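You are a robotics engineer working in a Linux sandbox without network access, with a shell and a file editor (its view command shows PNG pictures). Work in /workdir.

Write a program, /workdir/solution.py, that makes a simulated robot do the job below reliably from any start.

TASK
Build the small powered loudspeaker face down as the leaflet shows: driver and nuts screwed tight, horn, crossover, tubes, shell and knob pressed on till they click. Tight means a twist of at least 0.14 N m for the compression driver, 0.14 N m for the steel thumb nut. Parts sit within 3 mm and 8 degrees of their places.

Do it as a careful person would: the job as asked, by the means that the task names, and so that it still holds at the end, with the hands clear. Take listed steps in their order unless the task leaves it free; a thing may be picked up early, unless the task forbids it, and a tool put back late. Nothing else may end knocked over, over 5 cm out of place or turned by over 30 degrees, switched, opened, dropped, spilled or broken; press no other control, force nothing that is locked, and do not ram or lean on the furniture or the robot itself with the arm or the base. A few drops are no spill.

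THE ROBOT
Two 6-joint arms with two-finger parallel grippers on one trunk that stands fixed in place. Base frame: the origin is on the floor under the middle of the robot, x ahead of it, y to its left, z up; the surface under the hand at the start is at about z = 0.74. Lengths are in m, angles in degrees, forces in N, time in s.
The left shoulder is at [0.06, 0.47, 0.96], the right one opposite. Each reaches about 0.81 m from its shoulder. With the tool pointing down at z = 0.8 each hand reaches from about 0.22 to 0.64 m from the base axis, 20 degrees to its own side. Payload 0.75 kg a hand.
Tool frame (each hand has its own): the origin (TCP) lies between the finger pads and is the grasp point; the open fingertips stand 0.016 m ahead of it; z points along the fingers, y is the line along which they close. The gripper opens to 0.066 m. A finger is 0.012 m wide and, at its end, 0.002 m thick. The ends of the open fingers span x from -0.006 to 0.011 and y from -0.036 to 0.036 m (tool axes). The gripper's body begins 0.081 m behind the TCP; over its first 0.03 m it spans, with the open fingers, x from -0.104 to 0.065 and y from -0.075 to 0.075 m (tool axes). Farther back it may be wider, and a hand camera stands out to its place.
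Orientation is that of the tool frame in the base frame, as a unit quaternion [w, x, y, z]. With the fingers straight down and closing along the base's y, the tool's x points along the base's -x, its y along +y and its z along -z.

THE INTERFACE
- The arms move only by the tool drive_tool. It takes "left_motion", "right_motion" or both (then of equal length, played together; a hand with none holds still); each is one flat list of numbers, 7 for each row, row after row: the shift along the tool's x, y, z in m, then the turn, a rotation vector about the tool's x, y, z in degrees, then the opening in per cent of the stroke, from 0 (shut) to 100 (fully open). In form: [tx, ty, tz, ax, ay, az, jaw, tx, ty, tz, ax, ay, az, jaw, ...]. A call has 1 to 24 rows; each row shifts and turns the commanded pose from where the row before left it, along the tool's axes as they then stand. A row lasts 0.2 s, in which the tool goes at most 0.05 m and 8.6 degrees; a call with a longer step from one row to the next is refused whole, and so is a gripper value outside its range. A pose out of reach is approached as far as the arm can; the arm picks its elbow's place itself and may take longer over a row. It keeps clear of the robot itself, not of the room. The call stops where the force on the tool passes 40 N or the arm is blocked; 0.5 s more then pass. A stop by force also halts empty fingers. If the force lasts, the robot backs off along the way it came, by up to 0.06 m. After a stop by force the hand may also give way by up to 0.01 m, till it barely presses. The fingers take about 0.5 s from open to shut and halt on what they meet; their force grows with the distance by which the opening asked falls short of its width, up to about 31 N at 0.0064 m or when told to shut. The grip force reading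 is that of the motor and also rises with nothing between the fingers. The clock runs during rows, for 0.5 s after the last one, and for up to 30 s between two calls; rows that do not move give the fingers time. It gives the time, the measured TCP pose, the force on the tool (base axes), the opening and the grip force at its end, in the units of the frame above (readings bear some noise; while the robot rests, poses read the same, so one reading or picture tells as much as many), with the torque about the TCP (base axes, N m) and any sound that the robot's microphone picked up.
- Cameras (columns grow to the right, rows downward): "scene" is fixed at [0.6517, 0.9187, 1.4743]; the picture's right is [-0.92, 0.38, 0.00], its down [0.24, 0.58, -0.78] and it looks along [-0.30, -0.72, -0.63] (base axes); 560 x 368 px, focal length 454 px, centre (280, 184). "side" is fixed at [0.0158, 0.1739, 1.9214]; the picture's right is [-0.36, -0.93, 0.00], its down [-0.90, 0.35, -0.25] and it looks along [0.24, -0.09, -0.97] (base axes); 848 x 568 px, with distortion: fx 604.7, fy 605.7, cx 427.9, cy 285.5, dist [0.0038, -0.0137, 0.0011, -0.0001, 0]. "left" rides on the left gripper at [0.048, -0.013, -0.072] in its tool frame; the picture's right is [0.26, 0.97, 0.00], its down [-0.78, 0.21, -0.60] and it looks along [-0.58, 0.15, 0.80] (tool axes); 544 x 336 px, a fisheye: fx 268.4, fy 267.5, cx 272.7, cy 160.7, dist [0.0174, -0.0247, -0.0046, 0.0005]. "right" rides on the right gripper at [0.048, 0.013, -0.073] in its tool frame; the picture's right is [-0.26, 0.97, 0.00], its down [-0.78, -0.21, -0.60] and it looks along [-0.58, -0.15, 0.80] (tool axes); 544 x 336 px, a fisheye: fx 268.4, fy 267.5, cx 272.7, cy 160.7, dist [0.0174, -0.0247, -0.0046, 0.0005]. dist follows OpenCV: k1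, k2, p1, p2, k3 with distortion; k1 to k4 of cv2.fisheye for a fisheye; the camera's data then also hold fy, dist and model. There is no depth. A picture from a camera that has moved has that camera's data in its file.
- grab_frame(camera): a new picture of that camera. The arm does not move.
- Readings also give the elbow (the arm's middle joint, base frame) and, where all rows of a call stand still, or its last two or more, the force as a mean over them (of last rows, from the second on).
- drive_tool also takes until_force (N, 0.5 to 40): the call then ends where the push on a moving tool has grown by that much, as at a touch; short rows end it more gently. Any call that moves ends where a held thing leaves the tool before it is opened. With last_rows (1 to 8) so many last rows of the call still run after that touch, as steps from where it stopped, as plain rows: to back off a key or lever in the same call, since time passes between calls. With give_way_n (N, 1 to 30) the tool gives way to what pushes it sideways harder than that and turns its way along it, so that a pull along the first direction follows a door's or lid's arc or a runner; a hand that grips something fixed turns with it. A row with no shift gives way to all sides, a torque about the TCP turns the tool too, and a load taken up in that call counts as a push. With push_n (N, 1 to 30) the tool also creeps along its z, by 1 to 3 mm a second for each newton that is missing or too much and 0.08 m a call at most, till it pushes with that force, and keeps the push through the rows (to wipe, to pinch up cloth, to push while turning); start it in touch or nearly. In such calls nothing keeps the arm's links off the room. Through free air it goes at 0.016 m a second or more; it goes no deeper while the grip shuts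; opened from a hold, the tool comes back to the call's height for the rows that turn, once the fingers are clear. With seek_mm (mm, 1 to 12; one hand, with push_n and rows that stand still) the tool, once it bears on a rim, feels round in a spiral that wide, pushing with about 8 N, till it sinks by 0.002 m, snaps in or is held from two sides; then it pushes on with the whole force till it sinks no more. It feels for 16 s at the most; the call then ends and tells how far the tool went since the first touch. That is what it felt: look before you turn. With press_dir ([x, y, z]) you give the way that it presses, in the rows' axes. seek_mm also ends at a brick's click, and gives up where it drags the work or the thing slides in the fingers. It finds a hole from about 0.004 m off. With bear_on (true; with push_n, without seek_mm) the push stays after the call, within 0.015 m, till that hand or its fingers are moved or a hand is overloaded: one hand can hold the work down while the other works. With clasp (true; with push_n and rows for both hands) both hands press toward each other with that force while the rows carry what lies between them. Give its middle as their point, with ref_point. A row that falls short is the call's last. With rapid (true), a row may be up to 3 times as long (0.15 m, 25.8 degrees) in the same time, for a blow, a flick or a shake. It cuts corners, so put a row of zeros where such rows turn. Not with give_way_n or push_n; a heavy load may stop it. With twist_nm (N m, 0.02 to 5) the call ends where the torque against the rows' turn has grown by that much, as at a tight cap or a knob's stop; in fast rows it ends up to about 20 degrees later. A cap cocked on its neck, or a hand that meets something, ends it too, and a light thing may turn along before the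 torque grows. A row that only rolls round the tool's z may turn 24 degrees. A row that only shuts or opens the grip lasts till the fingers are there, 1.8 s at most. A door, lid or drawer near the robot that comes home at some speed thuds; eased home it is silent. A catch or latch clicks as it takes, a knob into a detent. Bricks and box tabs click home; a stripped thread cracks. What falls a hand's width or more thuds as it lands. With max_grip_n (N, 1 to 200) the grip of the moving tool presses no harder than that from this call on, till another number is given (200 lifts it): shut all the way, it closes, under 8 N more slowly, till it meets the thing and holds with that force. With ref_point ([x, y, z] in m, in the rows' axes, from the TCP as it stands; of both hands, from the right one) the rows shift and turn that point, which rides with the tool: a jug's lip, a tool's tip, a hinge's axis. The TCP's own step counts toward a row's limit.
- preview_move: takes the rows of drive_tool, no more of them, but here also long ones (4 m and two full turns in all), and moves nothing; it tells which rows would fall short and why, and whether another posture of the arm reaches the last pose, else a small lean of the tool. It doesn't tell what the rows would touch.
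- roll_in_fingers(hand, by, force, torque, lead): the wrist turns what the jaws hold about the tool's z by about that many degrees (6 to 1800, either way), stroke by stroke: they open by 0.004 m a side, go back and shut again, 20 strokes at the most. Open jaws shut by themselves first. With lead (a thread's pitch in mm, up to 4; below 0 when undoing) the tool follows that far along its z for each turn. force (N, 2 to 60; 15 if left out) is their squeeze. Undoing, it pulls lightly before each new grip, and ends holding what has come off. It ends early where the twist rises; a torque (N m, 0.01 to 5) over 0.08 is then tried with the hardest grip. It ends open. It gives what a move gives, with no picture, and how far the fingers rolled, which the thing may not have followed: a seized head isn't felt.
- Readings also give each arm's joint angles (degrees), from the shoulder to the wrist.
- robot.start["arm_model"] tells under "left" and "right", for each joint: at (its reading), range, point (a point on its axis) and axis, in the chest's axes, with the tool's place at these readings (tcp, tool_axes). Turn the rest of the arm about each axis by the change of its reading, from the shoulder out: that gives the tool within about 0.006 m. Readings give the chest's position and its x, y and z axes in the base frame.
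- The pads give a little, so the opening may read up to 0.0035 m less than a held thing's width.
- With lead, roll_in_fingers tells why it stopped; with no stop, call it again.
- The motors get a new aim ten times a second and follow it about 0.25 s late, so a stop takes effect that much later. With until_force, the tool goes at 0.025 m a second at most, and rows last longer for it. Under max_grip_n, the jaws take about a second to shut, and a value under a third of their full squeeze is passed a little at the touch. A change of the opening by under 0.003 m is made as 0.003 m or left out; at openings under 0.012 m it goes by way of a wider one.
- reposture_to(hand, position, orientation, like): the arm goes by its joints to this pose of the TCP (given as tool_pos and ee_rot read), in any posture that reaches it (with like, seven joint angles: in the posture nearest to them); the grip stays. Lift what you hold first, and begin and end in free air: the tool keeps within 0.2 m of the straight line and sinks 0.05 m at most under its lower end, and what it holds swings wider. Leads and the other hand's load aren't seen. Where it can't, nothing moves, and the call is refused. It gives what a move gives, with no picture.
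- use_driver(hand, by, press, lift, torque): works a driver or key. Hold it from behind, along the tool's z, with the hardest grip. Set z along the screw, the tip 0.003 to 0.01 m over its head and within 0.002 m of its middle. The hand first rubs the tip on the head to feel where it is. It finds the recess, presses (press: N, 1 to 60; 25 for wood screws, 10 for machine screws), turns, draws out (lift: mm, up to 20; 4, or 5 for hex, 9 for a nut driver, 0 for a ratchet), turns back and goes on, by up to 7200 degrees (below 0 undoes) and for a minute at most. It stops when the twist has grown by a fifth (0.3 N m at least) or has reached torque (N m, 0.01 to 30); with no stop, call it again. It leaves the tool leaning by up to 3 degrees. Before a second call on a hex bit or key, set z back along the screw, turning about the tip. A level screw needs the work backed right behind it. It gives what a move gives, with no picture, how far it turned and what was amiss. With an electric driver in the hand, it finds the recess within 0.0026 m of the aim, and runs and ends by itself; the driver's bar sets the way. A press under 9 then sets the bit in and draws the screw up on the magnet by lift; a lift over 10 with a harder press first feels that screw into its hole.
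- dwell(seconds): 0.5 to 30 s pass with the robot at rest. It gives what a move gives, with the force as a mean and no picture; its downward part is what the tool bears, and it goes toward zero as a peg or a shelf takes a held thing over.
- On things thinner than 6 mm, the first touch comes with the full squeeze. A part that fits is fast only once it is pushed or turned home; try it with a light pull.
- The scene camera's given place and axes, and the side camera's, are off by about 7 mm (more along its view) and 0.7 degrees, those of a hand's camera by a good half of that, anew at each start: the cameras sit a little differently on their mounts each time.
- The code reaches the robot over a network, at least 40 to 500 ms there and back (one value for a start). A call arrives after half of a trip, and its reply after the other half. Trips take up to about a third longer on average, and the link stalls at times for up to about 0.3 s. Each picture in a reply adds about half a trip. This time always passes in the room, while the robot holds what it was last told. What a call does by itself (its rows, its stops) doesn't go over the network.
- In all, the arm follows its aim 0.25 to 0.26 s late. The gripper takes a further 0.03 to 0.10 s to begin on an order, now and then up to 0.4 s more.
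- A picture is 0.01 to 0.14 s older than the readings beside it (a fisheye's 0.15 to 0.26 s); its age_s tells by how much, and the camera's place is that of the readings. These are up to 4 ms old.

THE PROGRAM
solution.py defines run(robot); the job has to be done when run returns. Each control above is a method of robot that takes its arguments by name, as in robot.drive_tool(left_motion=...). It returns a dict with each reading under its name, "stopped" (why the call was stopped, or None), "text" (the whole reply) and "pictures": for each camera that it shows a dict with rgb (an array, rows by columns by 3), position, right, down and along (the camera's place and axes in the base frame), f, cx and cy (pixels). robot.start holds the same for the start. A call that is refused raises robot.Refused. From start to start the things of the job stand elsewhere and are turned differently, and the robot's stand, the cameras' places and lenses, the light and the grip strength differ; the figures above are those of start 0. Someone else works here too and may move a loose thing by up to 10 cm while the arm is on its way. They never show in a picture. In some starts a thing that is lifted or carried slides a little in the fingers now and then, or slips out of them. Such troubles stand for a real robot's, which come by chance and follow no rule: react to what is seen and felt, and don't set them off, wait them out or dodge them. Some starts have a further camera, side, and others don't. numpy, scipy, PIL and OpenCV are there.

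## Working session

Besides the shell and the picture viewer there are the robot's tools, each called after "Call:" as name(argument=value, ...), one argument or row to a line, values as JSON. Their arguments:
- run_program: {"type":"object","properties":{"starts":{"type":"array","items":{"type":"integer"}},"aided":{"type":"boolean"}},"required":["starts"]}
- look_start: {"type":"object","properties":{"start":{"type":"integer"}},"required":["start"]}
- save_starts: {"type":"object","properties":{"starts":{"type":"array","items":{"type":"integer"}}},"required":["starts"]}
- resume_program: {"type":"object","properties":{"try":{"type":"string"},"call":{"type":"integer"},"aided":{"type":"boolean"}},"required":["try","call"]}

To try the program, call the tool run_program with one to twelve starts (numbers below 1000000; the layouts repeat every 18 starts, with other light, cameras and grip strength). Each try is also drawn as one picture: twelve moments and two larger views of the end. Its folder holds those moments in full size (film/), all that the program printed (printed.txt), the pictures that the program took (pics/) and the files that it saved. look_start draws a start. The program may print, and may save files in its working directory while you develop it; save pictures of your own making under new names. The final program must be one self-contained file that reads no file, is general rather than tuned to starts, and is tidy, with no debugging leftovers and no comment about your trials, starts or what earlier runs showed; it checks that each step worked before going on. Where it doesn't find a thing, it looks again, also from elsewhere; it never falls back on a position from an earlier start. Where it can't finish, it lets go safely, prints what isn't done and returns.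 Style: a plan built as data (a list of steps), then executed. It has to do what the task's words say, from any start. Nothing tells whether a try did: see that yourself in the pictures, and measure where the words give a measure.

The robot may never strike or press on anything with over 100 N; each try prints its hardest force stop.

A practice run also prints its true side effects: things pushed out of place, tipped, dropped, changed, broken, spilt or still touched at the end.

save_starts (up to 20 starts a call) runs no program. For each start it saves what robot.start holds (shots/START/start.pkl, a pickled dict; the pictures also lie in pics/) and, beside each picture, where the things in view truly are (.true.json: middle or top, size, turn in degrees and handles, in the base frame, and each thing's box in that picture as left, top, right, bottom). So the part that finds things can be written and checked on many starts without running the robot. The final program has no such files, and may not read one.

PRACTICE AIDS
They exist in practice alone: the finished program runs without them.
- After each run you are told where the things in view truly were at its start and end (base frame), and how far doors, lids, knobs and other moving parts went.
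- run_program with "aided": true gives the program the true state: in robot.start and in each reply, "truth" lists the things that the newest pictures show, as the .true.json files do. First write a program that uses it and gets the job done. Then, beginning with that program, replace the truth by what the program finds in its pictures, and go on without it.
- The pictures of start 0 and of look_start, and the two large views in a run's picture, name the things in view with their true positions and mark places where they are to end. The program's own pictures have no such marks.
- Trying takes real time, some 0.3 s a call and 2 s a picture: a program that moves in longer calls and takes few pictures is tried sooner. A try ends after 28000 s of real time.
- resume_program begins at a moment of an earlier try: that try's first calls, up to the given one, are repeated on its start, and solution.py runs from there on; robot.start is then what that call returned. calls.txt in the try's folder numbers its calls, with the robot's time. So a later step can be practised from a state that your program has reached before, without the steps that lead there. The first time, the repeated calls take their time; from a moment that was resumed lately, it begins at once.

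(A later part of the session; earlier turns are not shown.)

```bash
cd /workdir && cat src/m_worker.py
```

```text
# ---------------------------------------------------------------- moving parts

SWEPT = Shape().box("wood", 0, 0, 300, 220, 0, 5)
AFTER_SLIDING = spread_of((6, 6, 0.2), (0.1, 0.1, 4))


def ghosts_of(steps, baffle):
    return [(SHAPES[step.kind], baffle @ step.nominal()) for step in steps]


class Porter(Scout):
    """Takes things, carries them over the table and slides them."""

    def __init__(self, robot):
        super().__init__(robot)
        self.focus, self.doubted = np.array([0.4, 0, TABLE]), set()

    def check(self, arm, thing):
        """Looks, and gives up if the thing is not where it should be; twice in a row it is not doubted."""
        shown = self.eyes.look(arm).shows(thing.root())
        if 0 <= shown < POOR_MATCH and thing not in self.doubted:
            self.doubted.add(thing)
            raise Trouble(f"the {thing.kind} is not where it was")

    def reach_for(self, arm, thing, grip_of, opening):
        """Brings the open fingers round a thing, looking on the way."""
        self.focus = thing.pose()[:3, 3]
        arm.aim_jaws(opening)
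        self.travel(arm, backed(grip_of(), 0.07))
        self.check(arm, thing)
        self.go(arm, backed(grip_of(), 0.03), stride=0.02)
        self.check(arm, thing)
        self.go(arm, backed(grip_of(), 0.012), grip_of(), stride=0.012)
        arm.settle(grip_of(), 1.3 * MM)
        self.doubted.discard(thing)

    def take(self, leg):
        arm, thing, handling = leg.arm, leg.thing, leg.handling
        thing.anchor = thing.anchor @ leg.twin
        self.reach_for(arm, thing, lambda: thing.pose() @ leg.grip, handling.opening())
        arm.grip(0)
        if abs(arm.opening - handling.width * MM) > 6 * MM:
            raise Trouble(f"the fingers did not close on the {thing.kind}")
        pad = np.array([2.5, 0, handling.depth]) * MM
        anchor = inverse(leg.grip)
        anchor[:3, 3] += (apply(inverse(arm.pose()) @ thing.pose() @ leg.grip, pad) - pad) * (1, 0, 1)
        thing.put(arm, anchor, spread_of((1, 0.5, 1), (1.2, 1.5, 1.2)), pad)
        arm.hold(thing, handling.mass)

    @staticmethod
    def hover(arm, goal, height):
        return lifted(goal, height) @ inverse(arm.held.local())

    @staticmethod
    def let_go(arm, parent, anchor, spread):
        arm.held.put(parent, anchor, spread)
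        arm.hold(None)
        arm.grip(arm.opening + 13 * MM)

    def withdraw(self, arm):
        self.go(arm, arm.kinematics.within(backed(arm.pose(), 0.045)), stride=0.015)
        return self.eyes.look(arm)

    def lay(self, arm, goal):
        self.travel(arm, self.hover(arm, goal, 0.03))
        self.eyes.look(arm)
        self.go(arm, self.hover(arm, goal, 4 * MM), stride=0.012)
        arm.press(2)
        self.let_go(arm, None, pose((*arm.held.pose()[:2, 3], goal[2, 3]), goal[:3, :3]), ON_TABLE)
        self.withdraw(arm)

    def carry(self, leg):
        self.take(leg)
        self.rise(leg.arm, 0.03)
        self.eyes.look(leg.arm)
        if not leg.last:
            self.lay(leg.arm, leg.goal)

    def drag(self, leg):
        self.take(leg)
        self.go(leg.arm, leg.goal @ leg.grip, stride=0.008)
        self.let_go(leg.arm, None, pose((*leg.thing.pose()[:2, 3], leg.goal[2, 3]), leg.goal[:3, :3]), AFTER_SLIDING)
        self.focus = leg.goal[:3, 3]
        if self.withdraw(leg.arm).shows(leg.thing) < GOOD_MATCH:
            self.take_stock(self.focus)

    def put_aside(self, thing, step, baffle, ghosts):
        leg = self.planner.route(thing, baffle @ step.nominal(), step.rise * MM, ghosts)
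        if leg:
            self.carry(leg)
        return bool(leg)

    def clear_way(self, steps, cramped):
        """Chooses where the baffle is to go and puts aside what is in its way; gives the shift to that place."""
        baffle, stuck = self.part("baffle"), [cramped]
        while True:
            goal, in_way = self.planner.station(baffle, steps, stuck, cramped)
            shift = np.r_[(goal - baffle.pose())[:2, 3], wrap(yaw_of(goal) - yaw_of(baffle.pose()))]
            swept = [(SWEPT, place) for place in slid(baffle.pose(), np.outer(ON_THE_WAY, shift))]
            uses = {thing: step for step, (thing, _) in self.planner.share_out(steps, goal).items()}
            for thing in sorted(in_way, key=lambda t: -t.shape.size):
                step = uses.get(thing)
                earlier = steps[:steps.index(step)] if step else []
                if not step or not self.put_aside(thing, step, goal, swept + ghosts_of(earlier, goal)):
                    stuck.append(thing)
                    break
            else:
                return shift

    def restation(self, steps, cramped=None):
        """Slides the baffle, in stages if need be, to where the arms can do all that is left."""
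        for _ in range(3):
            shift = self.clear_way(steps, cramped)
            if norm(shift[:2]) < 0.005 and abs(shift[2]) < 5:
                return
            for share in (1, 0.7, 0.4):
                leg = self.planner.tow(self.baffle, slid(self.baffle.pose(), share * shift[None])[0])
                if leg:
                    break
            else:
                raise Trouble("the baffle is out of reach")
            self.drag(leg)
            if share == 1:
                return

    def make_ready(self, steps):
        """Moves those later parts that could not be brought any more once this step is done."""
        baffle = self.baffle.pose()
        ghosts, later = ghosts_of(steps[:1], baffle), [step for step in steps[1:] if HANDLING[step.kind].mass < 0.1]
        for step, (thing, cost) in self.planner.share_out(later, baffle, ghosts).items():
            if cost > 10:
                self.put_aside(thing, step, baffle, ghosts)

    def unblock(self, thing, steps):
        """Makes a way for a part that cannot be brought as things stand."""
        step, baffle = steps[0], self.baffle.pose()
        site = (baffle @ step.nominal())[None]
        if all(np.isinf(self.planner.holds(arm, thing.handling, site, step.rise * MM)).all() for arm in self.arms):
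            return self.restation(steps)
        takes = self.planner.takes(thing, thing.handling, self.room.relief(thing))
        if any(cost.min() < 8 for cost, _ in takes.values()):
            return self.restation(steps, thing)
        leg = self.planner.slide(thing)
        if leg:
            return self.drag(leg)
        others = [(norm((other.pose() - thing.pose())[:2, 3]) - other.shape.size / 2, later, other)
                  for later, (other, _) in self.planner.share_out(steps, baffle).items() if other is not thing]
        around = [(SWEPT, flat_pose(*thing.pose()[:2, 3], TABLE))]
        for distance, later, other in sorted(others, key=lambda entry: entry[0]):
            if distance < 0.08 and self.put_aside(other, later, baffle, around):
                return None
        if gap_to(self.baffle, baffle[None], apply(thing.pose(), outline_of(thing)))[0] > 0.06:
            raise Trouble(f"there is no way to bring the {thing.kind}")
        return self.restation(steps, thing)


# ---------------------------------------------------------------- joining parts

SEATED = spread_of(0.4, 0.4)
PUSHES = (8, 5, 4, 4, 4, 3, 3)
TRIES, PROOFS = 8, 3


@dataclass
class Progress:
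    """How far a part has been screwed: degrees turned, short strokes yet to make, and how many of them met a stop."""
    turned: float = 0.0
    careful: int = 0
    proofs: int = 0


def misfit(thing, goal):
    """How far the underside of a part is from a goal, sideways and upward."""
    points = np.zeros((1, 3)) if thing.handling.turns == ROUND else outline_of(thing) * 0.7
    away = apply(thing.pose(), points) - apply(goal, points)
    return np.linalg.norm(away[:, :2], axis=1).max(), away[:, 2].mean()


class Fitter(Porter):
    """Carries out the steps of the plan."""

    def __init__(self, robot):
        super().__init__(robot)
        self.placed, self.sites, self.progress, self.done, self.clicks_before = {}, {}, {}, [], 0

    def clicks(self):
        return sum(arm.clicks for arm in self.arms)

    def align(self, arm, base, site, rise):
        """Brings the held part just over its site."""
        if norm((arm.held.pose() - base.pose() @ site)[:2, 3]) > 0.015:
            self.travel(arm, self.hover(arm, base.pose() @ site, rise + 0.03))
            self.check(arm, base)
        for attempt in range(4):
            self.go(arm, self.hover(arm, base.pose() @ site, rise + 0.012), stride=0.012)
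            self.check(arm, arm.held)
            self.go(arm, self.hover(arm, base.pose() @ site, rise + 0.002), stride=0.005)
            self.eyes.look(arm)
            log('  aligned?', rel(base.pose() @ site, arm.held.pose()))
            if misfit(arm.held, base.pose() @ site)[0] < (1.1 + 0.3 * attempt) * MM:
                break

    def push(self, arm):
        """Bears down harder and harder till there is a click or the fingers slide."""
        clicks, height = self.clicks(), None
        for force in PUSHES:
            reply = arm.bear_down(force)
            height = height or arm.pose()[2, 3]
            log('  pushed', arm.pushing, round(1e3 * (arm.pose()[2, 3] - height), 1))
            if self.clicks() > clicks or reply["stopped"] or arm.pose()[2, 3] < height - 4.5 * MM:
                break
        arm.ease()

    def seat(self, arm, step, site):
        """Lowers the held part on to its site and lets go of it there."""
        base, thing, stays = self.part(step.base), arm.held, step.thread.length * MM if step.thread else 0
        for _ in range(4):
            self.align(arm, base, site, step.rise * MM)
            self.go(arm, self.hover(arm, base.pose() @ site, max((step.rise - 8) * MM, stays)), stride=0.003)
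            arm.bear_down(2)
            self.baffle.may_slide(1.5, 0.7)
            thing.loosen(0.7, 3)
            self.eyes.look(arm)
            arm.ease()
            log('  entered?', rel(base.pose() @ site, thing.pose()))
            sideways, height = misfit(thing, base.pose() @ site)
            if height < (step.rise - 3) * MM and sideways < 7 * MM:
                break
            self.rise(arm, 0.012, 0.004)
            self.baffle.may_slide(1.5, 0.7)
            self.eyes.look(arm)
        else:
            raise Trouble(f"the {step.kind} does not go in")
        self.go(arm, self.hover(arm, base.pose() @ site, stays), stride=0.003)
        if step.click and step.click.in_grip:
            self.push(arm)
        else:
            arm.bear_down(3)
            arm.ease()
        self.baffle.may_slide(1.5, 0.7)
        self.placed[step], self.sites[step], self.progress[step] = thing, site, Progress()
        self.let_go(arm, base, lifted(site, stays), spread_of((1, 1, 2), (1.5, 1.5, 1)))
        self.withdraw(arm)

    def bring(self, steps):
        step = steps[0]
        if step.kind == "shell":
            self.make_ready(steps)
        alike = [later for later in steps if later.kind == step.kind]
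        share = self.planner.share_out(alike, self.part("baffle").pose())
        if step not in share:
            raise Trouble(f"a {step.kind} is missing")
        thing = share[step][0]
        for _ in range(6):
            base = self.part(step.base).pose()
            if thing not in self.things:
                raise Trouble(f"the {step.kind} is not to be seen")
            leg = self.planner.route(thing, base @ step.local(), step.rise * MM)
            if not leg:
                self.unblock(thing, steps)
                continue
            self.carry(leg)
            if leg.last:
                self.focus = leg.goal[:3, 3]
                return self.seat(leg.arm, step, inverse(base) @ leg.goal)
        raise Trouble(f"the {step.kind} does not get to its site")

    def inspect(self, step, lowest, highest):
        """Makes sure that a part is on its site, within these heights; if it is not, it counts as loose again."""
        thing = self.placed[step]
        self.focus = thing.pose()[:3, 3]
        pictures = [arm.picture for arm in self.arms if arm.picture.fresh]
        for _ in range(3):
            shown = max((picture.shows(thing, alone=True) for picture in pictures), default=-1)
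            sideways, height = misfit(thing, thing.parent.pose() @ self.sites[step])
            log('  inspect', round(shown, 2), rel(thing.parent.pose() @ self.sites[step], thing.pose()))
            if shown > 0.4 and sideways < 3 * MM and lowest * MM < height < highest * MM:
                return
            thing.loosen(2, 2)
            pictures += self.view(self.focus, 0.18, unlike=pictures)
        self.take_back(step)
        raise Trouble(f"the {step.kind} is not on its site")

    def take_back(self, step):
        thing = self.placed.pop(step)
        thing.put(None, thing.pose(), spread_of(2, 3))

    def press_on(self, step):
        """Presses a part that stands on its site with the fingertips till it clicks."""
        thing, clicks = self.placed[step], self.clicks()
        for point in step.click.points:
            point = apply(thing.pose(), np.array(point) * MM)
            tool, cost, arm = min(((*self.planner.poke(arm, point, step.click.rim * MM), arm) for arm in self.arms),
                                  key=lambda option: option[1])
            if np.isfinite(cost) and self.clicks() == clicks:
                tool = inverse(thing.pose()) @ tool
                arm.aim_jaws(0)
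                self.travel(arm, lifted(thing.pose() @ tool, 0.03))
                self.eyes.look(arm)
                self.go(arm, lifted(thing.pose() @ tool, 8 * MM), stride=0.01)
                self.go(arm, thing.pose() @ tool, stride=0.004)
                self.push(arm)
                self.baffle.may_slide(1.5, 0.7)
                self.rise(arm, 0.04)
                arm.grip(STROKE)
                self.eyes.look(arm)

    def regrip(self, arm, thing, grip_of, force):
        """Shuts the fingers on an upright round part again; if it has got away, they come from above."""
        self.baffle.may_slide(1, 0.5)
        self.eyes.look(arm)
        if norm((arm.pose() - grip_of())[:2, 3]) > 4.5 * MM:
            self.rise(arm, 0.03, 0.008)
            self.reach_for(arm, thing, grip_of, arm.opening)
        arm.settle(grip_of(), 1.1 * MM)
        arm.grip(0, force)
        if abs(arm.opening - thing.handling.width * MM) > 5 * MM:
            raise Trouble(f"the fingers did not close on the {thing.kind}")

    def screw(self, step):
        """Turns a part down in quick strokes with a light grip, then tight in short ones with the full grip."""
        thing, thread, progress = self.placed[step], step.thread, self.progress[step]
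        arm, yaw, span = self.planner.stroke(thing)
        if span < 50:
            self.restation(PLAN[PLAN.index(step):])
            raise Trouble(f"the hand has no room to turn the {thing.kind}")
        opening = thing.handling.opening(TURNING_SPARE)
        self.reach_for(arm, thing, lambda: upright_grip(thing, yaw), opening)
        while True:
            if progress.turned > 360 * thread.turns + 900:
                self.progress[step] = Progress()
                raise Trouble(f"the {thing.kind} does not get tight")
            if progress.careful:
                self.regrip(arm, thing, lambda: upright_grip(thing, yaw) @ pose((-2.5 * MM, 0, 0)), 200)
                reply, rolled = arm.roll(24, 2, twist_nm=1.5 * thread.twist)
                tight = "torque" in (reply["stopped"] or "") or reply[arm.hand + "_moment"][2] > 1.35 * thread.twist
                progress.proofs += tight
                progress.careful = 4 if tight else progress.careful - 1
            else:
                self.regrip(arm, thing, lambda: upright_grip(thing, yaw), 17)
                reply, rolled = arm.roll(span, 16, twist_nm=0.09)
                seated = reply["stopped"] or progress.turned + rolled > 360 * thread.turns + 250
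                progress.careful, progress.proofs = 4 * bool(seated), 0
            progress.turned += rolled
            sunk = min(rolled / 360 / thread.turns * thread.length * MM, thing.local()[2, 3] - step.site[2] * MM)
            thing.anchor = lifted(thing.anchor, -sunk)
            thing.loosen((0, 0, 0.5), 0)
            log('  rolled', round(rolled), progress, rel(self.sites[step], thing.local()))
            arm.grip(opening)
            if progress.proofs == PROOFS:
                return self.withdraw(arm)
            if arm.roll(-rolled, 23, rest=2, twist_nm=0.16)[0]["stopped"]:
                raise Trouble("the open fingers caught on something")

    def fit(self, steps):
        """Does the first of the steps, or what is left of it."""
        step = steps[0]
        if step not in self.placed:
            self.clicks_before = self.clicks()
            self.bring(steps)
        thing = self.placed[step]
        if step.thread and self.progress[step].proofs < PROOFS:
            if self.progress[step].turned < 360:
                self.inspect(step, -2, step.thread.length + 3)
            self.screw(step)
        if step.click and self.clicks() == self.clicks_before:
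            self.inspect(step, -2, 4)
            self.press_on(step)
            if self.clicks() == self.clicks_before:
                self.take_back(step)
                if thing.handling.length:
                    thing.anchor = thing.anchor @ thing.handling.ends[1]
                    thing.handling = replace(thing.handling, keyed=True)
                raise Trouble(f"the {step.kind} does not click")
        if not step.click and not step.thread:
            self.inspect(step, -2, 2)
        thing.put(thing.parent, self.sites[step], SEATED)
        self.done.append(step)

    def release(self):
        """Gets both hands empty and up in the air."""
        for arm in self.arms:
            arm.ease()
            if arm.has_lost():
                thing = arm.held
                self.focus = np.r_[thing.pose()[:2, 3], TABLE]
                thing.put(None, thing.pose(), ON_TABLE)
                arm.hold(None)
                self.strike_off(thing)
            elif arm.held and not arm.load:
                self.let_go(arm, None, arm.held.pose(), AFTER_SLIDING)
            elif arm.held:
                self.rise(arm, 0.03)
                self.eyes.look(arm)
                self.lay(arm, self.planner.set_down(arm))
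                self.focus = np.r_[arm.pose()[:2, 3], TABLE]
            if arm.pose()[2, 3] < 0.92:
                if arm.jaw == 0:
                    arm.grip(arm.opening + 13 * MM)
                self.go(arm, arm.kinematics.within(backed(arm.pose(), 0.03)), stride=0.015)
                self.rise(arm, max(0.92 - arm.pose()[2, 3], 0.01), 0.03)

    def persist(self, action, steps):
        """Tries an action till it works, taking stock after each failure."""
        for attempt in range(TRIES):
            try:
                if attempt:
                    self.release()
                    self.take_stock(self.focus)
                    self.baffle.may_slide(5, 2)
                    self.sight_baffle((0.32, 0.27))
                return action(steps)
            except (Trouble, self.eyes.robot.Refused, np.linalg.LinAlgError) as trouble:
                print(f"{steps[0].name}: {trouble}")
                log('TROUBLE', steps[0].name, trouble)
        raise Trouble(f"the {steps[0].name} could not be fitted")


def run(robot):
    fitter = Fitter(robot)
    try:
        fitter.take_over()
        fitter.persist(fitter.restation, PLAN)
        for index in range(len(PLAN)):
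            fitter.persist(fitter.fit, PLAN[index:])
    except Exception as trouble:
        print(f"Giving up: {trouble}")
    try:
        fitter.release()
        for arm in fitter.arms:
            fitter.park(arm)
    except Exception as trouble:
        print(f"The hands could not be cleared: {trouble}")
    left = [step.name for step in PLAN if step not in fitter.done]
    print("Not done: " + ", ".join(left) if left else "The loudspeaker is built.")
```

Call:
run_program(
  starts=[120,121,122,123,124,125,126,127],
  aided=false,
)

```text
start 120: the program ran to its end; ended at 1264 s after 607 calls; force stops 0; side effects: none; picture: runs/026_start120/film.png
truly, at the start (base frame, m): speaker baffle middle [0.493, 0.087, 0.759], turned -92.0 degrees; woofer middle [0.565, -0.149, 0.768], turned -97.0 degrees; amplifier plate middle [0.596, -0.344, 0.756], turned -54.0 degrees; tweeter horn middle [0.361, -0.138, 0.762], turned 62.0 degrees; compression driver middle [0.298, -0.257, 0.754], turned 83.0 degrees; crossover board middle [0.393, -0.342, 0.75], turned -66.0 degrees; red port tube middle [0.309, -0.015, 0.753], turned -141.0 degrees; red port tube middle [0.279, -0.15, 0.753], turned 0.0 degrees; rear shell middle [0.466, 0.442, 0.795], turned -13.0 degrees; steel thumb nut middle [0.453, 0.28, 0.751], turned 7.0 degrees; steel thumb nut middle [0.299, 0.045, 0.751], turned 65.0 degrees; steel thumb nut middle [0.326, 0.148, 0.751], turned 48.0 degrees; steel thumb nut middle [0.35, 0.055, 0.751], turned -93.0 degrees; yellow volume knob middle [0.345, 0.23, 0.748], turned -12.0 degrees
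truly, at the end (base frame, m): speaker baffle middle [0.493, 0.087, 0.759], turned -92.0 degrees; woofer middle [0.565, -0.149, 0.768], turned -97.0 degrees; amplifier plate middle [0.596, -0.344, 0.756], turned -54.0 degrees; tweeter horn middle [0.361, -0.138, 0.762], turned 62.0 degrees; compression driver middle [0.298, -0.257, 0.754], turned 83.0 degrees; crossover board middle [0.393, -0.342, 0.75], turned -66.0 degrees; red port tube middle [0.309, -0.015, 0.753], turned -141.0 degrees; red port tube middle [0.279, -0.15, 0.753], turned 0.0 degrees; rear shell middle [0.466, 0.442, 0.795], turned -13.0 degrees; steel thumb nut middle [0.453, 0.28, 0.751], turned 7.0 degrees; steel thumb nut middle [0.299, 0.045, 0.751], turned 65.0 degrees; steel thumb nut middle [0.326, 0.148, 0.751], turned 48.0 degrees; steel thumb nut middle [0.35, 0.055, 0.751], turned -93.0 degrees; yellow volume knob middle [0.345, 0.23, 0.748], turned -12.0 degrees
truly, parts that move: bench power supply amps knob turns from 0 (shut) to 270 (open) degrees: 0 at the start, 0 to 0 on the way, 0 at the end; bench power supply volts knob turns from 0 (shut) to 270 (open) degrees: 0 at the start, 0 to 0 on the way, 0 at the end; power button slides from 0 (shut) to 2 (open) mm: -0 at the start, -0 to -0 on the way, -0 at the end
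woofer: there is no place for the baffle within reach
woofer: there is no place for the baffle within reach
woofer: there is no place for the baffle within reach
woofer: there is no place for the baffle within reach
woofer: there is no place for the baffle within reach
woofer: there is no place for the baffle within reach
woofer: there is no place for the baffle within reach
woofer: there is no place for the baffle within reach
Giving up: the woofer could not be fitted
Not done: woofer, first woofer nut, second woofer nut, crossover, horn, compression driver, first port tube, second port tube, rear shell, amplifier plate, first plate nut, second plate nut, volume knob

start 121: the program ran to its end; ended at 2571 s after 1363 calls; force stops 0; side effects: sp nut on the floor; picture: runs/026_start121/film.png
truly, at the start (base frame, m): speaker baffle middle [0.44, 0.08, 0.759], turned -90.0 degrees; woofer middle [0.503, -0.142, 0.768], turned -88.0 degrees; amplifier plate middle [0.485, -0.388, 0.756], turned -75.0 degrees; tweeter horn middle [0.373, -0.167, 0.762], turned -131.0 degrees; compression driver middle [0.302, -0.296, 0.754], turned -55.0 degrees; crossover board middle [0.222, -0.288, 0.75], turned -8.0 degrees; red port tube middle [0.238, 0.015, 0.753], turned 100.0 degrees; red port tube middle [0.346, -0.421, 0.753], turned 109.0 degrees; rear shell middle [0.356, 0.409, 0.795], turned -89.0 degrees; steel thumb nut middle [0.27, 0.122, 0.751], turned -104.0 degrees; steel thumb nut middle [0.305, 0.209, 0.751], turned -52.0 degrees; steel thumb nut middle [0.233, 0.079, 0.751], turned -54.0 degrees; steel thumb nut middle [0.303, -0.011, 0.751], turned -90.0 degrees; yellow volume knob middle [0.289, -0.162, 0.748], turned -96.0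 degrees; leaflet middle [0.72, 0.101, 0.873], turned -79.0 degrees
truly, at the end (base frame, m): speaker baffle middle [0.403, -0.115, 0.759], turned -92.0 degrees; woofer middle [0.405, -0.048, 0.788], turned 178.0 degrees; amplifier plate middle [0.403, -0.114, 0.859], turned -92.0 degrees; tweeter horn middle [0.4, -0.203, 0.783], turned 88.0 degrees; compression driver middle [0.4, -0.203, 0.81], turned -57.0 degrees; crossover board middle [0.402, -0.139, 0.775], turned -92.0 degrees; red port tube middle [0.464, -0.217, 0.788], turned -137.0 degrees; rear shell middle [0.403, -0.13, 0.815], turned -92.0 degrees; steel thumb nut middle [0.406, -0.038, 0.868], turned -16.0 degrees; steel thumb nut middle [0.357, 0.004, 0.775], turned -52.0 degrees; steel thumb nut middle [0.109, -0.412, 0.01], turned -85.0 degrees; steel thumb nut middle [0.454, -0.099, 0.775], turned 34.0 degrees; yellow volume knob middle [0.302, -0.313, 0.748], turned 9.0 degrees
truly, parts that move: bench power supply amps knob turns from 0 (shut) to 270 (open) degrees: 0 at the start, 0 to 0 on the way, 0 at the end; bench power supply volts knob turns from 0 (shut) to 270 (open) degrees: 0 at the start, 0 to 0 on the way, 0 at the end; power button slides from 0 (shut) to 2 (open) mm: -0 at the start, -0 to -0 on the way, -0 at the end
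first port tube: the tube slipped out of the fingers
second port tube: the tube does not click
rear shell: the shell is not on its site
second plate nut: the nut slipped out of the fingers
second plate nut: a nut is missing
second plate nut: a nut is missing
second plate nut: a nut is missing
second plate nut: a nut is missing
second plate nut: there is no way to bring the nut
second plate nut: there is no way to bring the nut
second plate nut: there is no way to bring the nut
Giving up: the second plate nut could not be fitted
Not done: second plate nut, volume knob

start 122: the program ran to its end; ended at 2167 s after 1306 calls; force stops 0; side effects: none; picture: runs/026_start122/film.png
truly, at the start (base frame, m): speaker baffle middle [0.48, 0.071, 0.759], turned -92.0 degrees; woofer middle [0.569, -0.16, 0.768], turned -96.0 degrees; amplifier plate middle [0.588, -0.4, 0.756], turned -127.0 degrees; tweeter horn middle [0.378, -0.227, 0.762], turned -105.0 degrees; compression driver middle [0.434, -0.393, 0.754], turned 23.0 degrees; crossover board middle [0.329, -0.414, 0.75], turned 39.0 degrees; red port tube middle [0.335, -0.033, 0.753], turned -32.0 degrees; red port tube middle [0.261, -0.028, 0.753], turned 122.0 degrees; rear shell middle [0.462, 0.418, 0.795], turned 141.0 degrees; steel thumb nut middle [0.333, 0.053, 0.751], turned -96.0 degrees; steel thumb nut middle [0.354, -0.118, 0.751], turned 79.0 degrees; steel thumb nut middle [0.304, 0.131, 0.751], turned 40.0 degrees; steel thumb nut middle [0.397, -0.321, 0.751], turned 82.0 degrees; yellow volume knob middle [0.445, -0.114, 0.748], turned -67.0 degrees
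truly, at the end (base frame, m): speaker baffle middle [0.35, 0.064, 0.759], turned -85.0 degrees; woofer middle [0.344, 0.132, 0.788], turned -85.0 degrees; amplifier plate middle [0.35, 0.065, 0.859], turned -85.0 degrees; tweeter horn middle [0.357, -0.023, 0.783], turned 95.0 degrees; compression driver middle [0.357, -0.023, 0.81], turned 57.0 degrees; crossover board middle [0.352, 0.04, 0.775], turned -85.0 degrees; red port tube middle [0.422, -0.03, 0.788], turned -146.0 degrees; red port tube middle [0.294, -0.041, 0.788], turned 33.0 degrees; rear shell middle [0.351, 0.049, 0.815], turned -85.0 degrees; steel thumb nut middle [0.29, 0.178, 0.775], turned 122.0 degrees; steel thumb nut middle [0.356, -0.013, 0.868], turned -134.0 degrees; steel thumb nut middle [0.343, 0.141, 0.868], turned -77.0 degrees; steel thumb nut middle [0.398, 0.086, 0.775], turned -61.0 degrees; yellow volume knob middle [0.379, 0.031, 0.868], turned -123.0 degrees
truly, parts that move: bench power supply amps knob turns from 0 (shut) to 270 (open) degrees: 0 at the start, 0 to 0 on the way, 0 at the end; bench power supply volts knob turns from 0 (shut) to 270 (open) degrees: 0 at the start, 0 to 0 on the way, 0 at the end; power button slides from 0 (shut) to 2 (open) mm: -0 at the start, -0 to -0 on the way, -0 at the end
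horn: the horn is not where it was
compression driver: the driver does not go in
first port tube: the tube does not click
The loudspeaker is built.

start 123: the program ran to its end; ended at 2125 s after 1124 calls; force stops 0; side effects: none; picture: runs/026_start123/film.png
truly, at the start (base frame, m): speaker baffle middle [0.44, 0.08, 0.759], turned -90.0 degrees; woofer middle [0.511, -0.161, 0.768], turned -90.0 degrees; amplifier plate middle [0.574, -0.369, 0.756], turned -90.0 degrees; tweeter horn middle [0.328, -0.149, 0.762], turned -39.0 degrees; compression driver middle [0.363, -0.306, 0.754], turned -2.0 degrees; crossover board middle [0.301, -0.275, 0.75], turned 179.0 degrees; red port tube middle [0.276, 0.162, 0.753], turned -148.0 degrees; red port tube middle [0.413, -0.412, 0.753], turned 75.0 degrees; rear shell middle [0.403, 0.47, 0.795], turned 55.0 degrees; steel thumb nut middle [0.234, 0.039, 0.751], turned 77.0 degrees; steel thumb nut middle [0.284, 0.091, 0.751], turned 79.0 degrees; steel thumb nut middle [0.29, -0.031, 0.751], turned -137.0 degrees; steel thumb nut middle [0.246, -0.264, 0.751], turned 92.0 degrees; yellow volume knob middle [0.225, -0.122, 0.748], turned -18.0 degrees; leaflet middle [0.73, -0.007, 0.873], turned -91.0 degrees
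truly, at the end (base frame, m): speaker baffle middle [0.376, -0.045, 0.759], turned -98.0 degrees; woofer middle [0.386, 0.022, 0.788], turned -99.0 degrees; amplifier plate middle [0.375, -0.045, 0.859], turned -99.0 degrees; tweeter horn middle [0.363, -0.132, 0.783], turned -98.0 degrees; crossover board middle [0.372, -0.068, 0.775], turned -99.0 degrees; red port tube middle [0.424, -0.153, 0.788], turned 86.0 degrees; red port tube middle [0.298, -0.134, 0.788], turned -8.0 degrees; rear shell middle [0.374, -0.06, 0.815], turned -99.0 degrees; steel thumb nut middle [0.387, 0.031, 0.868], turned 31.0 degrees; steel thumb nut middle [0.344, 0.079, 0.775], turned -166.0 degrees; steel thumb nut middle [0.364, -0.121, 0.868], turned 5.0 degrees; steel thumb nut middle [0.428, -0.034, 0.775], turned -84.0 degrees; yellow volume knob middle [0.395, -0.085, 0.868], turned -12.0 degrees
truly, parts that move: bench power supply amps knob turns from 0 (shut) to 270 (open) degrees: 0 at the start, 0 to 0 on the way, 0 at the end; bench power supply volts knob turns from 0 (shut) to 270 (open) degrees: 0 at the start, 0 to 0 on the way, 0 at the end; power button slides from 0 (shut) to 2 (open) mm: -0 at the start, -0 to -0 on the way, -0 at the end
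first port tube: the tube does not click
The loudspeaker is built.

start 124: the program ran to its end; ended at 2075 s after 1154 calls; force stops 0; side effects: none; picture: runs/026_start124/film.png
truly, at the start (base frame, m): speaker baffle middle [0.523, 0.073, 0.759], turned -88.0 degrees; woofer middle [0.612, -0.159, 0.768], turned -89.0 degrees; amplifier plate middle [0.579, -0.365, 0.756], turned 19.0 degrees; tweeter horn middle [0.481, -0.162, 0.762], turned -120.0 degrees; compression driver middle [0.328, -0.273, 0.754], turned 39.0 degrees; crossover board middle [0.386, -0.426, 0.75], turned -76.0 degrees; red port tube middle [0.358, 0.058, 0.753], turned 87.0 degrees; red port tube middle [0.37, -0.187, 0.753], turned -154.0 degrees; rear shell middle [0.518, 0.475, 0.795], turned 113.0 degrees; steel thumb nut middle [0.375, 0.16, 0.751], turned 80.0 degrees; steel thumb nut middle [0.391, -0.067, 0.751], turned -171.0 degrees; steel thumb nut middle [0.386, 0.232, 0.751], turned -164.0 degrees; steel thumb nut middle [0.323, -0.122, 0.751], turned 31.0 degrees; yellow volume knob middle [0.418, -0.259, 0.748], turned -177.0 degrees
truly, at the end (base frame, m): speaker baffle middle [0.381, 0.049, 0.759], turned -89.0 degrees; woofer middle [0.381, 0.118, 0.788], turned -89.0 degrees; amplifier plate middle [0.381, 0.05, 0.859], turned -90.0 degrees; tweeter horn middle [0.382, -0.039, 0.783], turned -89.0 degrees; compression driver middle [0.382, -0.039, 0.81], turned -68.0 degrees; crossover board middle [0.381, 0.025, 0.775], turned 91.0 degrees; red port tube middle [0.446, -0.05, 0.788], turned -42.0 degrees; red port tube middle [0.318, -0.052, 0.788], turned 151.0 degrees; rear shell middle [0.381, 0.034, 0.815], turned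 -89.0 degrees; steel thumb nut middle [0.431, 0.068, 0.775], turned -175.0 degrees; steel thumb nut middle [0.33, 0.167, 0.775], turned 171.0 degrees; steel thumb nut middle [0.38, 0.126, 0.868], turned -141.0 degrees; steel thumb nut middle [0.382, -0.028, 0.868], turned -22.0 degrees; yellow volume knob middle [0.407, 0.014, 0.868], turned 64.0 degrees
truly, parts that move: bench power supply amps knob turns from 0 (shut) to 270 (open) degrees: 0 at the start, 0 to 0 on the way, 0 at the end; bench power supply volts knob turns from 0 (shut) to 270 (open) degrees: 0 at the start, 0 to 0 on the way, 0 at the end; power button slides from 0 (shut) to 2 (open) mm: -0 at the start, -0 to -0 on the way, -0 at the end
first port tube: the tube does not click
second port tube: the tube does not click
The loudspeaker is built.

start 125: the program ran to its end; ended at 2351 s after 1124 calls; force stops 0; side effects: none; picture: runs/026_start125/film.png
truly, at the start (base frame, m): speaker baffle middle [0.561, 0.135, 0.759], turned -106.0 degrees; woofer middle [0.627, -0.154, 0.768], turned 174.0 degrees; amplifier plate middle [0.557, -0.357, 0.756], turned 4.0 degrees; tweeter horn middle [0.487, -0.102, 0.762], turned -96.0 degrees; compression driver middle [0.32, -0.241, 0.754], turned -142.0 degrees; crossover board middle [0.384, -0.389, 0.75], turned 19.0 degrees; red port tube middle [0.437, -0.205, 0.753], turned -46.0 degrees; red port tube middle [0.345, -0.072, 0.753], turned 76.0 degrees; rear shell middle [0.519, 0.511, 0.795], turned 122.0 degrees; steel thumb nut middle [0.323, 0.168, 0.751], turned 154.0 degrees; steel thumb nut middle [0.399, 0.044, 0.751], turned 71.0 degrees; steel thumb nut middle [0.312, -0.005, 0.751], turned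 -69.0 degrees; steel thumb nut middle [0.358, -0.011, 0.751], turned 152.0 degrees; yellow volume knob middle [0.508, -0.215, 0.748], turned 145.0 degrees
truly, at the end (base frame, m): speaker baffle middle [0.382, 0.033, 0.759], turned -89.0 degrees; woofer middle [0.38, 0.101, 0.788], turned -179.0 degrees; amplifier plate middle [0.382, 0.033, 0.859], turned -88.0 degrees; tweeter horn middle [0.384, -0.055, 0.783], turned -89.0 degrees; compression driver middle [0.384, -0.055, 0.81], turned 175.0 degrees; crossover board middle [0.382, 0.009, 0.775], turned -89.0 degrees; red port tube middle [0.448, -0.066, 0.788], turned -151.0 degrees; red port tube middle [0.32, -0.069, 0.788], turned -150.0 degrees; rear shell middle [0.382, 0.018, 0.815], turned -89.0 degrees; steel thumb nut middle [0.38, 0.11, 0.868], turned 0.0 degrees; steel thumb nut middle [0.431, 0.052, 0.775], turned -31.0 degrees; steel thumb nut middle [0.383, -0.044, 0.868], turned 14.0 degrees; steel thumb nut middle [0.329, 0.149, 0.775], turned -157.0 degrees; yellow volume knob middle [0.409, -0.002, 0.868], turned 162.0 degrees
truly, parts that move: bench power supply amps knob turns from 0 (shut) to 270 (open) degrees: 0 at the start, 0 to 0 on the way, 0 at the end; bench power supply volts knob turns from 0 (shut) to 270 (open) degrees: 0 at the start, 0 to 0 on the way, 0 at the end; power button slides from 0 (shut) to 2 (open) mm: -0 at the start, -0 to -0 on the way, -0 at the end
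second port tube: the tube does not click
The loudspeaker is built.

start 126: the program ran to its end; ended at 1837 s after 1016 calls; force stops 0; side effects: none; picture: runs/026_start126/film.png
truly, at the start (base frame, m): speaker baffle middle [0.44, 0.08, 0.759], turned -90.0 degrees; woofer middle [0.499, -0.163, 0.768], turned -98.0 degrees; amplifier plate middle [0.428, -0.381, 0.756], turned 11.0 degrees; tweeter horn middle [0.287, 0.001, 0.762], turned 94.0 degrees; compression driver middle [0.276, -0.227, 0.754], turned -90.0 degrees; crossover board middle [0.23, -0.354, 0.75], turned 18.0 degrees; red port tube middle [0.364, -0.188, 0.753], turned 53.0 degrees; red port tube middle [0.238, -0.1, 0.753], turned 46.0 degrees; rear shell middle [0.428, 0.454, 0.795], turned 120.0 degrees; steel thumb nut middle [0.233, 0.337, 0.751], turned 60.0 degrees; steel thumb nut middle [0.225, 0.105, 0.751], turned -33.0 degrees; steel thumb nut middle [0.323, -0.1, 0.751], turned -102.0 degrees; steel thumb nut middle [0.611, 0.05, 0.751], turned 173.0 degrees; yellow volume knob middle [0.288, 0.207, 0.748], turned -124.0 degrees; leaflet middle [0.751, 0.073, 0.873], turned -94.0 degrees
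truly, at the end (base frame, m): speaker baffle middle [0.36, 0.018, 0.759], turned -82.0 degrees; woofer middle [0.35, 0.085, 0.788], turned -172.0 degrees; amplifier plate middle [0.361, 0.019, 0.859], turned -82.0 degrees; tweeter horn middle [0.373, -0.069, 0.783], turned 98.0 degrees; compression driver middle [0.373, -0.069, 0.81], turned 70.0 degrees; crossover board middle [0.364, -0.006, 0.775], turned -82.0 degrees; red port tube middle [0.312, -0.09, 0.788], turned -124.0 degrees; red port tube middle [0.438, -0.071, 0.788], turned -140.0 degrees; rear shell middle [0.363, 0.003, 0.815], turned -82.0 degrees; steel thumb nut middle [0.407, 0.043, 0.775], turned 153.0 degrees; steel thumb nut middle [0.349, 0.094, 0.868], turned -162.0 degrees; steel thumb nut middle [0.372, -0.058, 0.868], turned 35.0 degrees; steel thumb nut middle [0.294, 0.127, 0.775], turned 109.0 degrees; yellow volume knob middle [0.392, -0.013, 0.868], turned -130.0 degrees
truly, parts that move: bench power supply amps knob turns from 0 (shut) to 270 (open) degrees: 0 at the start, 0 to 0 on the way, 0 at the end; bench power supply volts knob turns from 0 (shut) to 270 (open) degrees: 0 at the start, 0 to 0 on the way, 0 at the end; power button slides from 0 (shut) to 2 (open) mm: -0 at the start, -0 to -0 on the way, -0 at the end
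amplifier plate: the amplifier is not where it was
The loudspeaker is built.

start 127: the program ran to its end; ended at 2491 s after 1161 calls; force stops 0; side effects: none; picture: runs/026_start127/film.png
truly, at the start (base frame, m): speaker baffle middle [0.44, 0.03, 0.759], turned -90.0 degrees; woofer middle [0.509, -0.199, 0.768], turned -97.0 degrees; amplifier plate middle [0.556, -0.378, 0.756], turned -14.0 degrees; tweeter horn middle [0.366, -0.191, 0.762], turned -158.0 degrees; compression driver middle [0.297, -0.333, 0.754], turned -109.0 degrees; crossover board middle [0.283, -0.468, 0.75], turned -180.0 degrees; red port tube middle [0.26, -0.208, 0.753], turned -155.0 degrees; red port tube middle [0.231, -0.045, 0.753], turned 16.0 degrees; rear shell middle [0.439, 0.389, 0.795], turned 110.0 degrees; steel thumb nut middle [0.279, 0.116, 0.751], turned 172.0 degrees; steel thumb nut middle [0.274, -0.134, 0.751], turned -17.0 degrees; steel thumb nut middle [0.303, -0.08, 0.751], turned 109.0 degrees; steel thumb nut middle [0.369, -0.297, 0.751], turned -109.0 degrees; yellow volume knob middle [0.215, -0.399, 0.748], turned 170.0 degrees; leaflet middle [0.716, 0.031, 0.873], turned -93.0 degrees
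truly, at the end (base frame, m): speaker baffle middle [0.419, 0.037, 0.759], turned -81.0 degrees; woofer middle [0.409, 0.104, 0.788], turned 8.0 degrees; amplifier plate middle [0.419, 0.036, 0.859], turned -81.0 degrees; tweeter horn middle [0.432, -0.05, 0.783], turned -81.0 degrees; compression driver middle [0.432, -0.05, 0.81], turned 52.0 degrees; crossover board middle [0.422, 0.014, 0.775], turned 98.0 degrees; red port tube middle [0.37, -0.071, 0.788], turned 163.0 degrees; red port tube middle [0.497, -0.052, 0.788], turned -173.0 degrees; rear shell middle [0.421, 0.023, 0.815], turned -81.0 degrees; steel thumb nut middle [0.407, 0.113, 0.868], turned -6.0 degrees; steel thumb nut middle [0.352, 0.147, 0.775], turned 30.0 degrees; steel thumb nut middle [0.465, 0.063, 0.775], turned 99.0 degrees; steel thumb nut middle [0.43, -0.039, 0.868], turned 137.0 degrees; yellow volume knob middle [0.45, 0.005, 0.868], turned 43.0 degrees
truly, parts that move: bench power supply amps knob turns from 0 (shut) to 270 (open) degrees: 0 at the start, 0 to 0 on the way, 0 at the end; bench power supply volts knob turns from 0 (shut) to 270 (open) degrees: 0 at the start, 0 to 0 on the way, 0 at the end; power button slides from 0 (shut) to 2 (open) mm: -0 at the start, -0 to -0 on the way, -0 at the end
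first port tube: the tube does not click
second port tube: the tube does not click
volume knob: the knob is not where it was
The loudspeaker is built.
```

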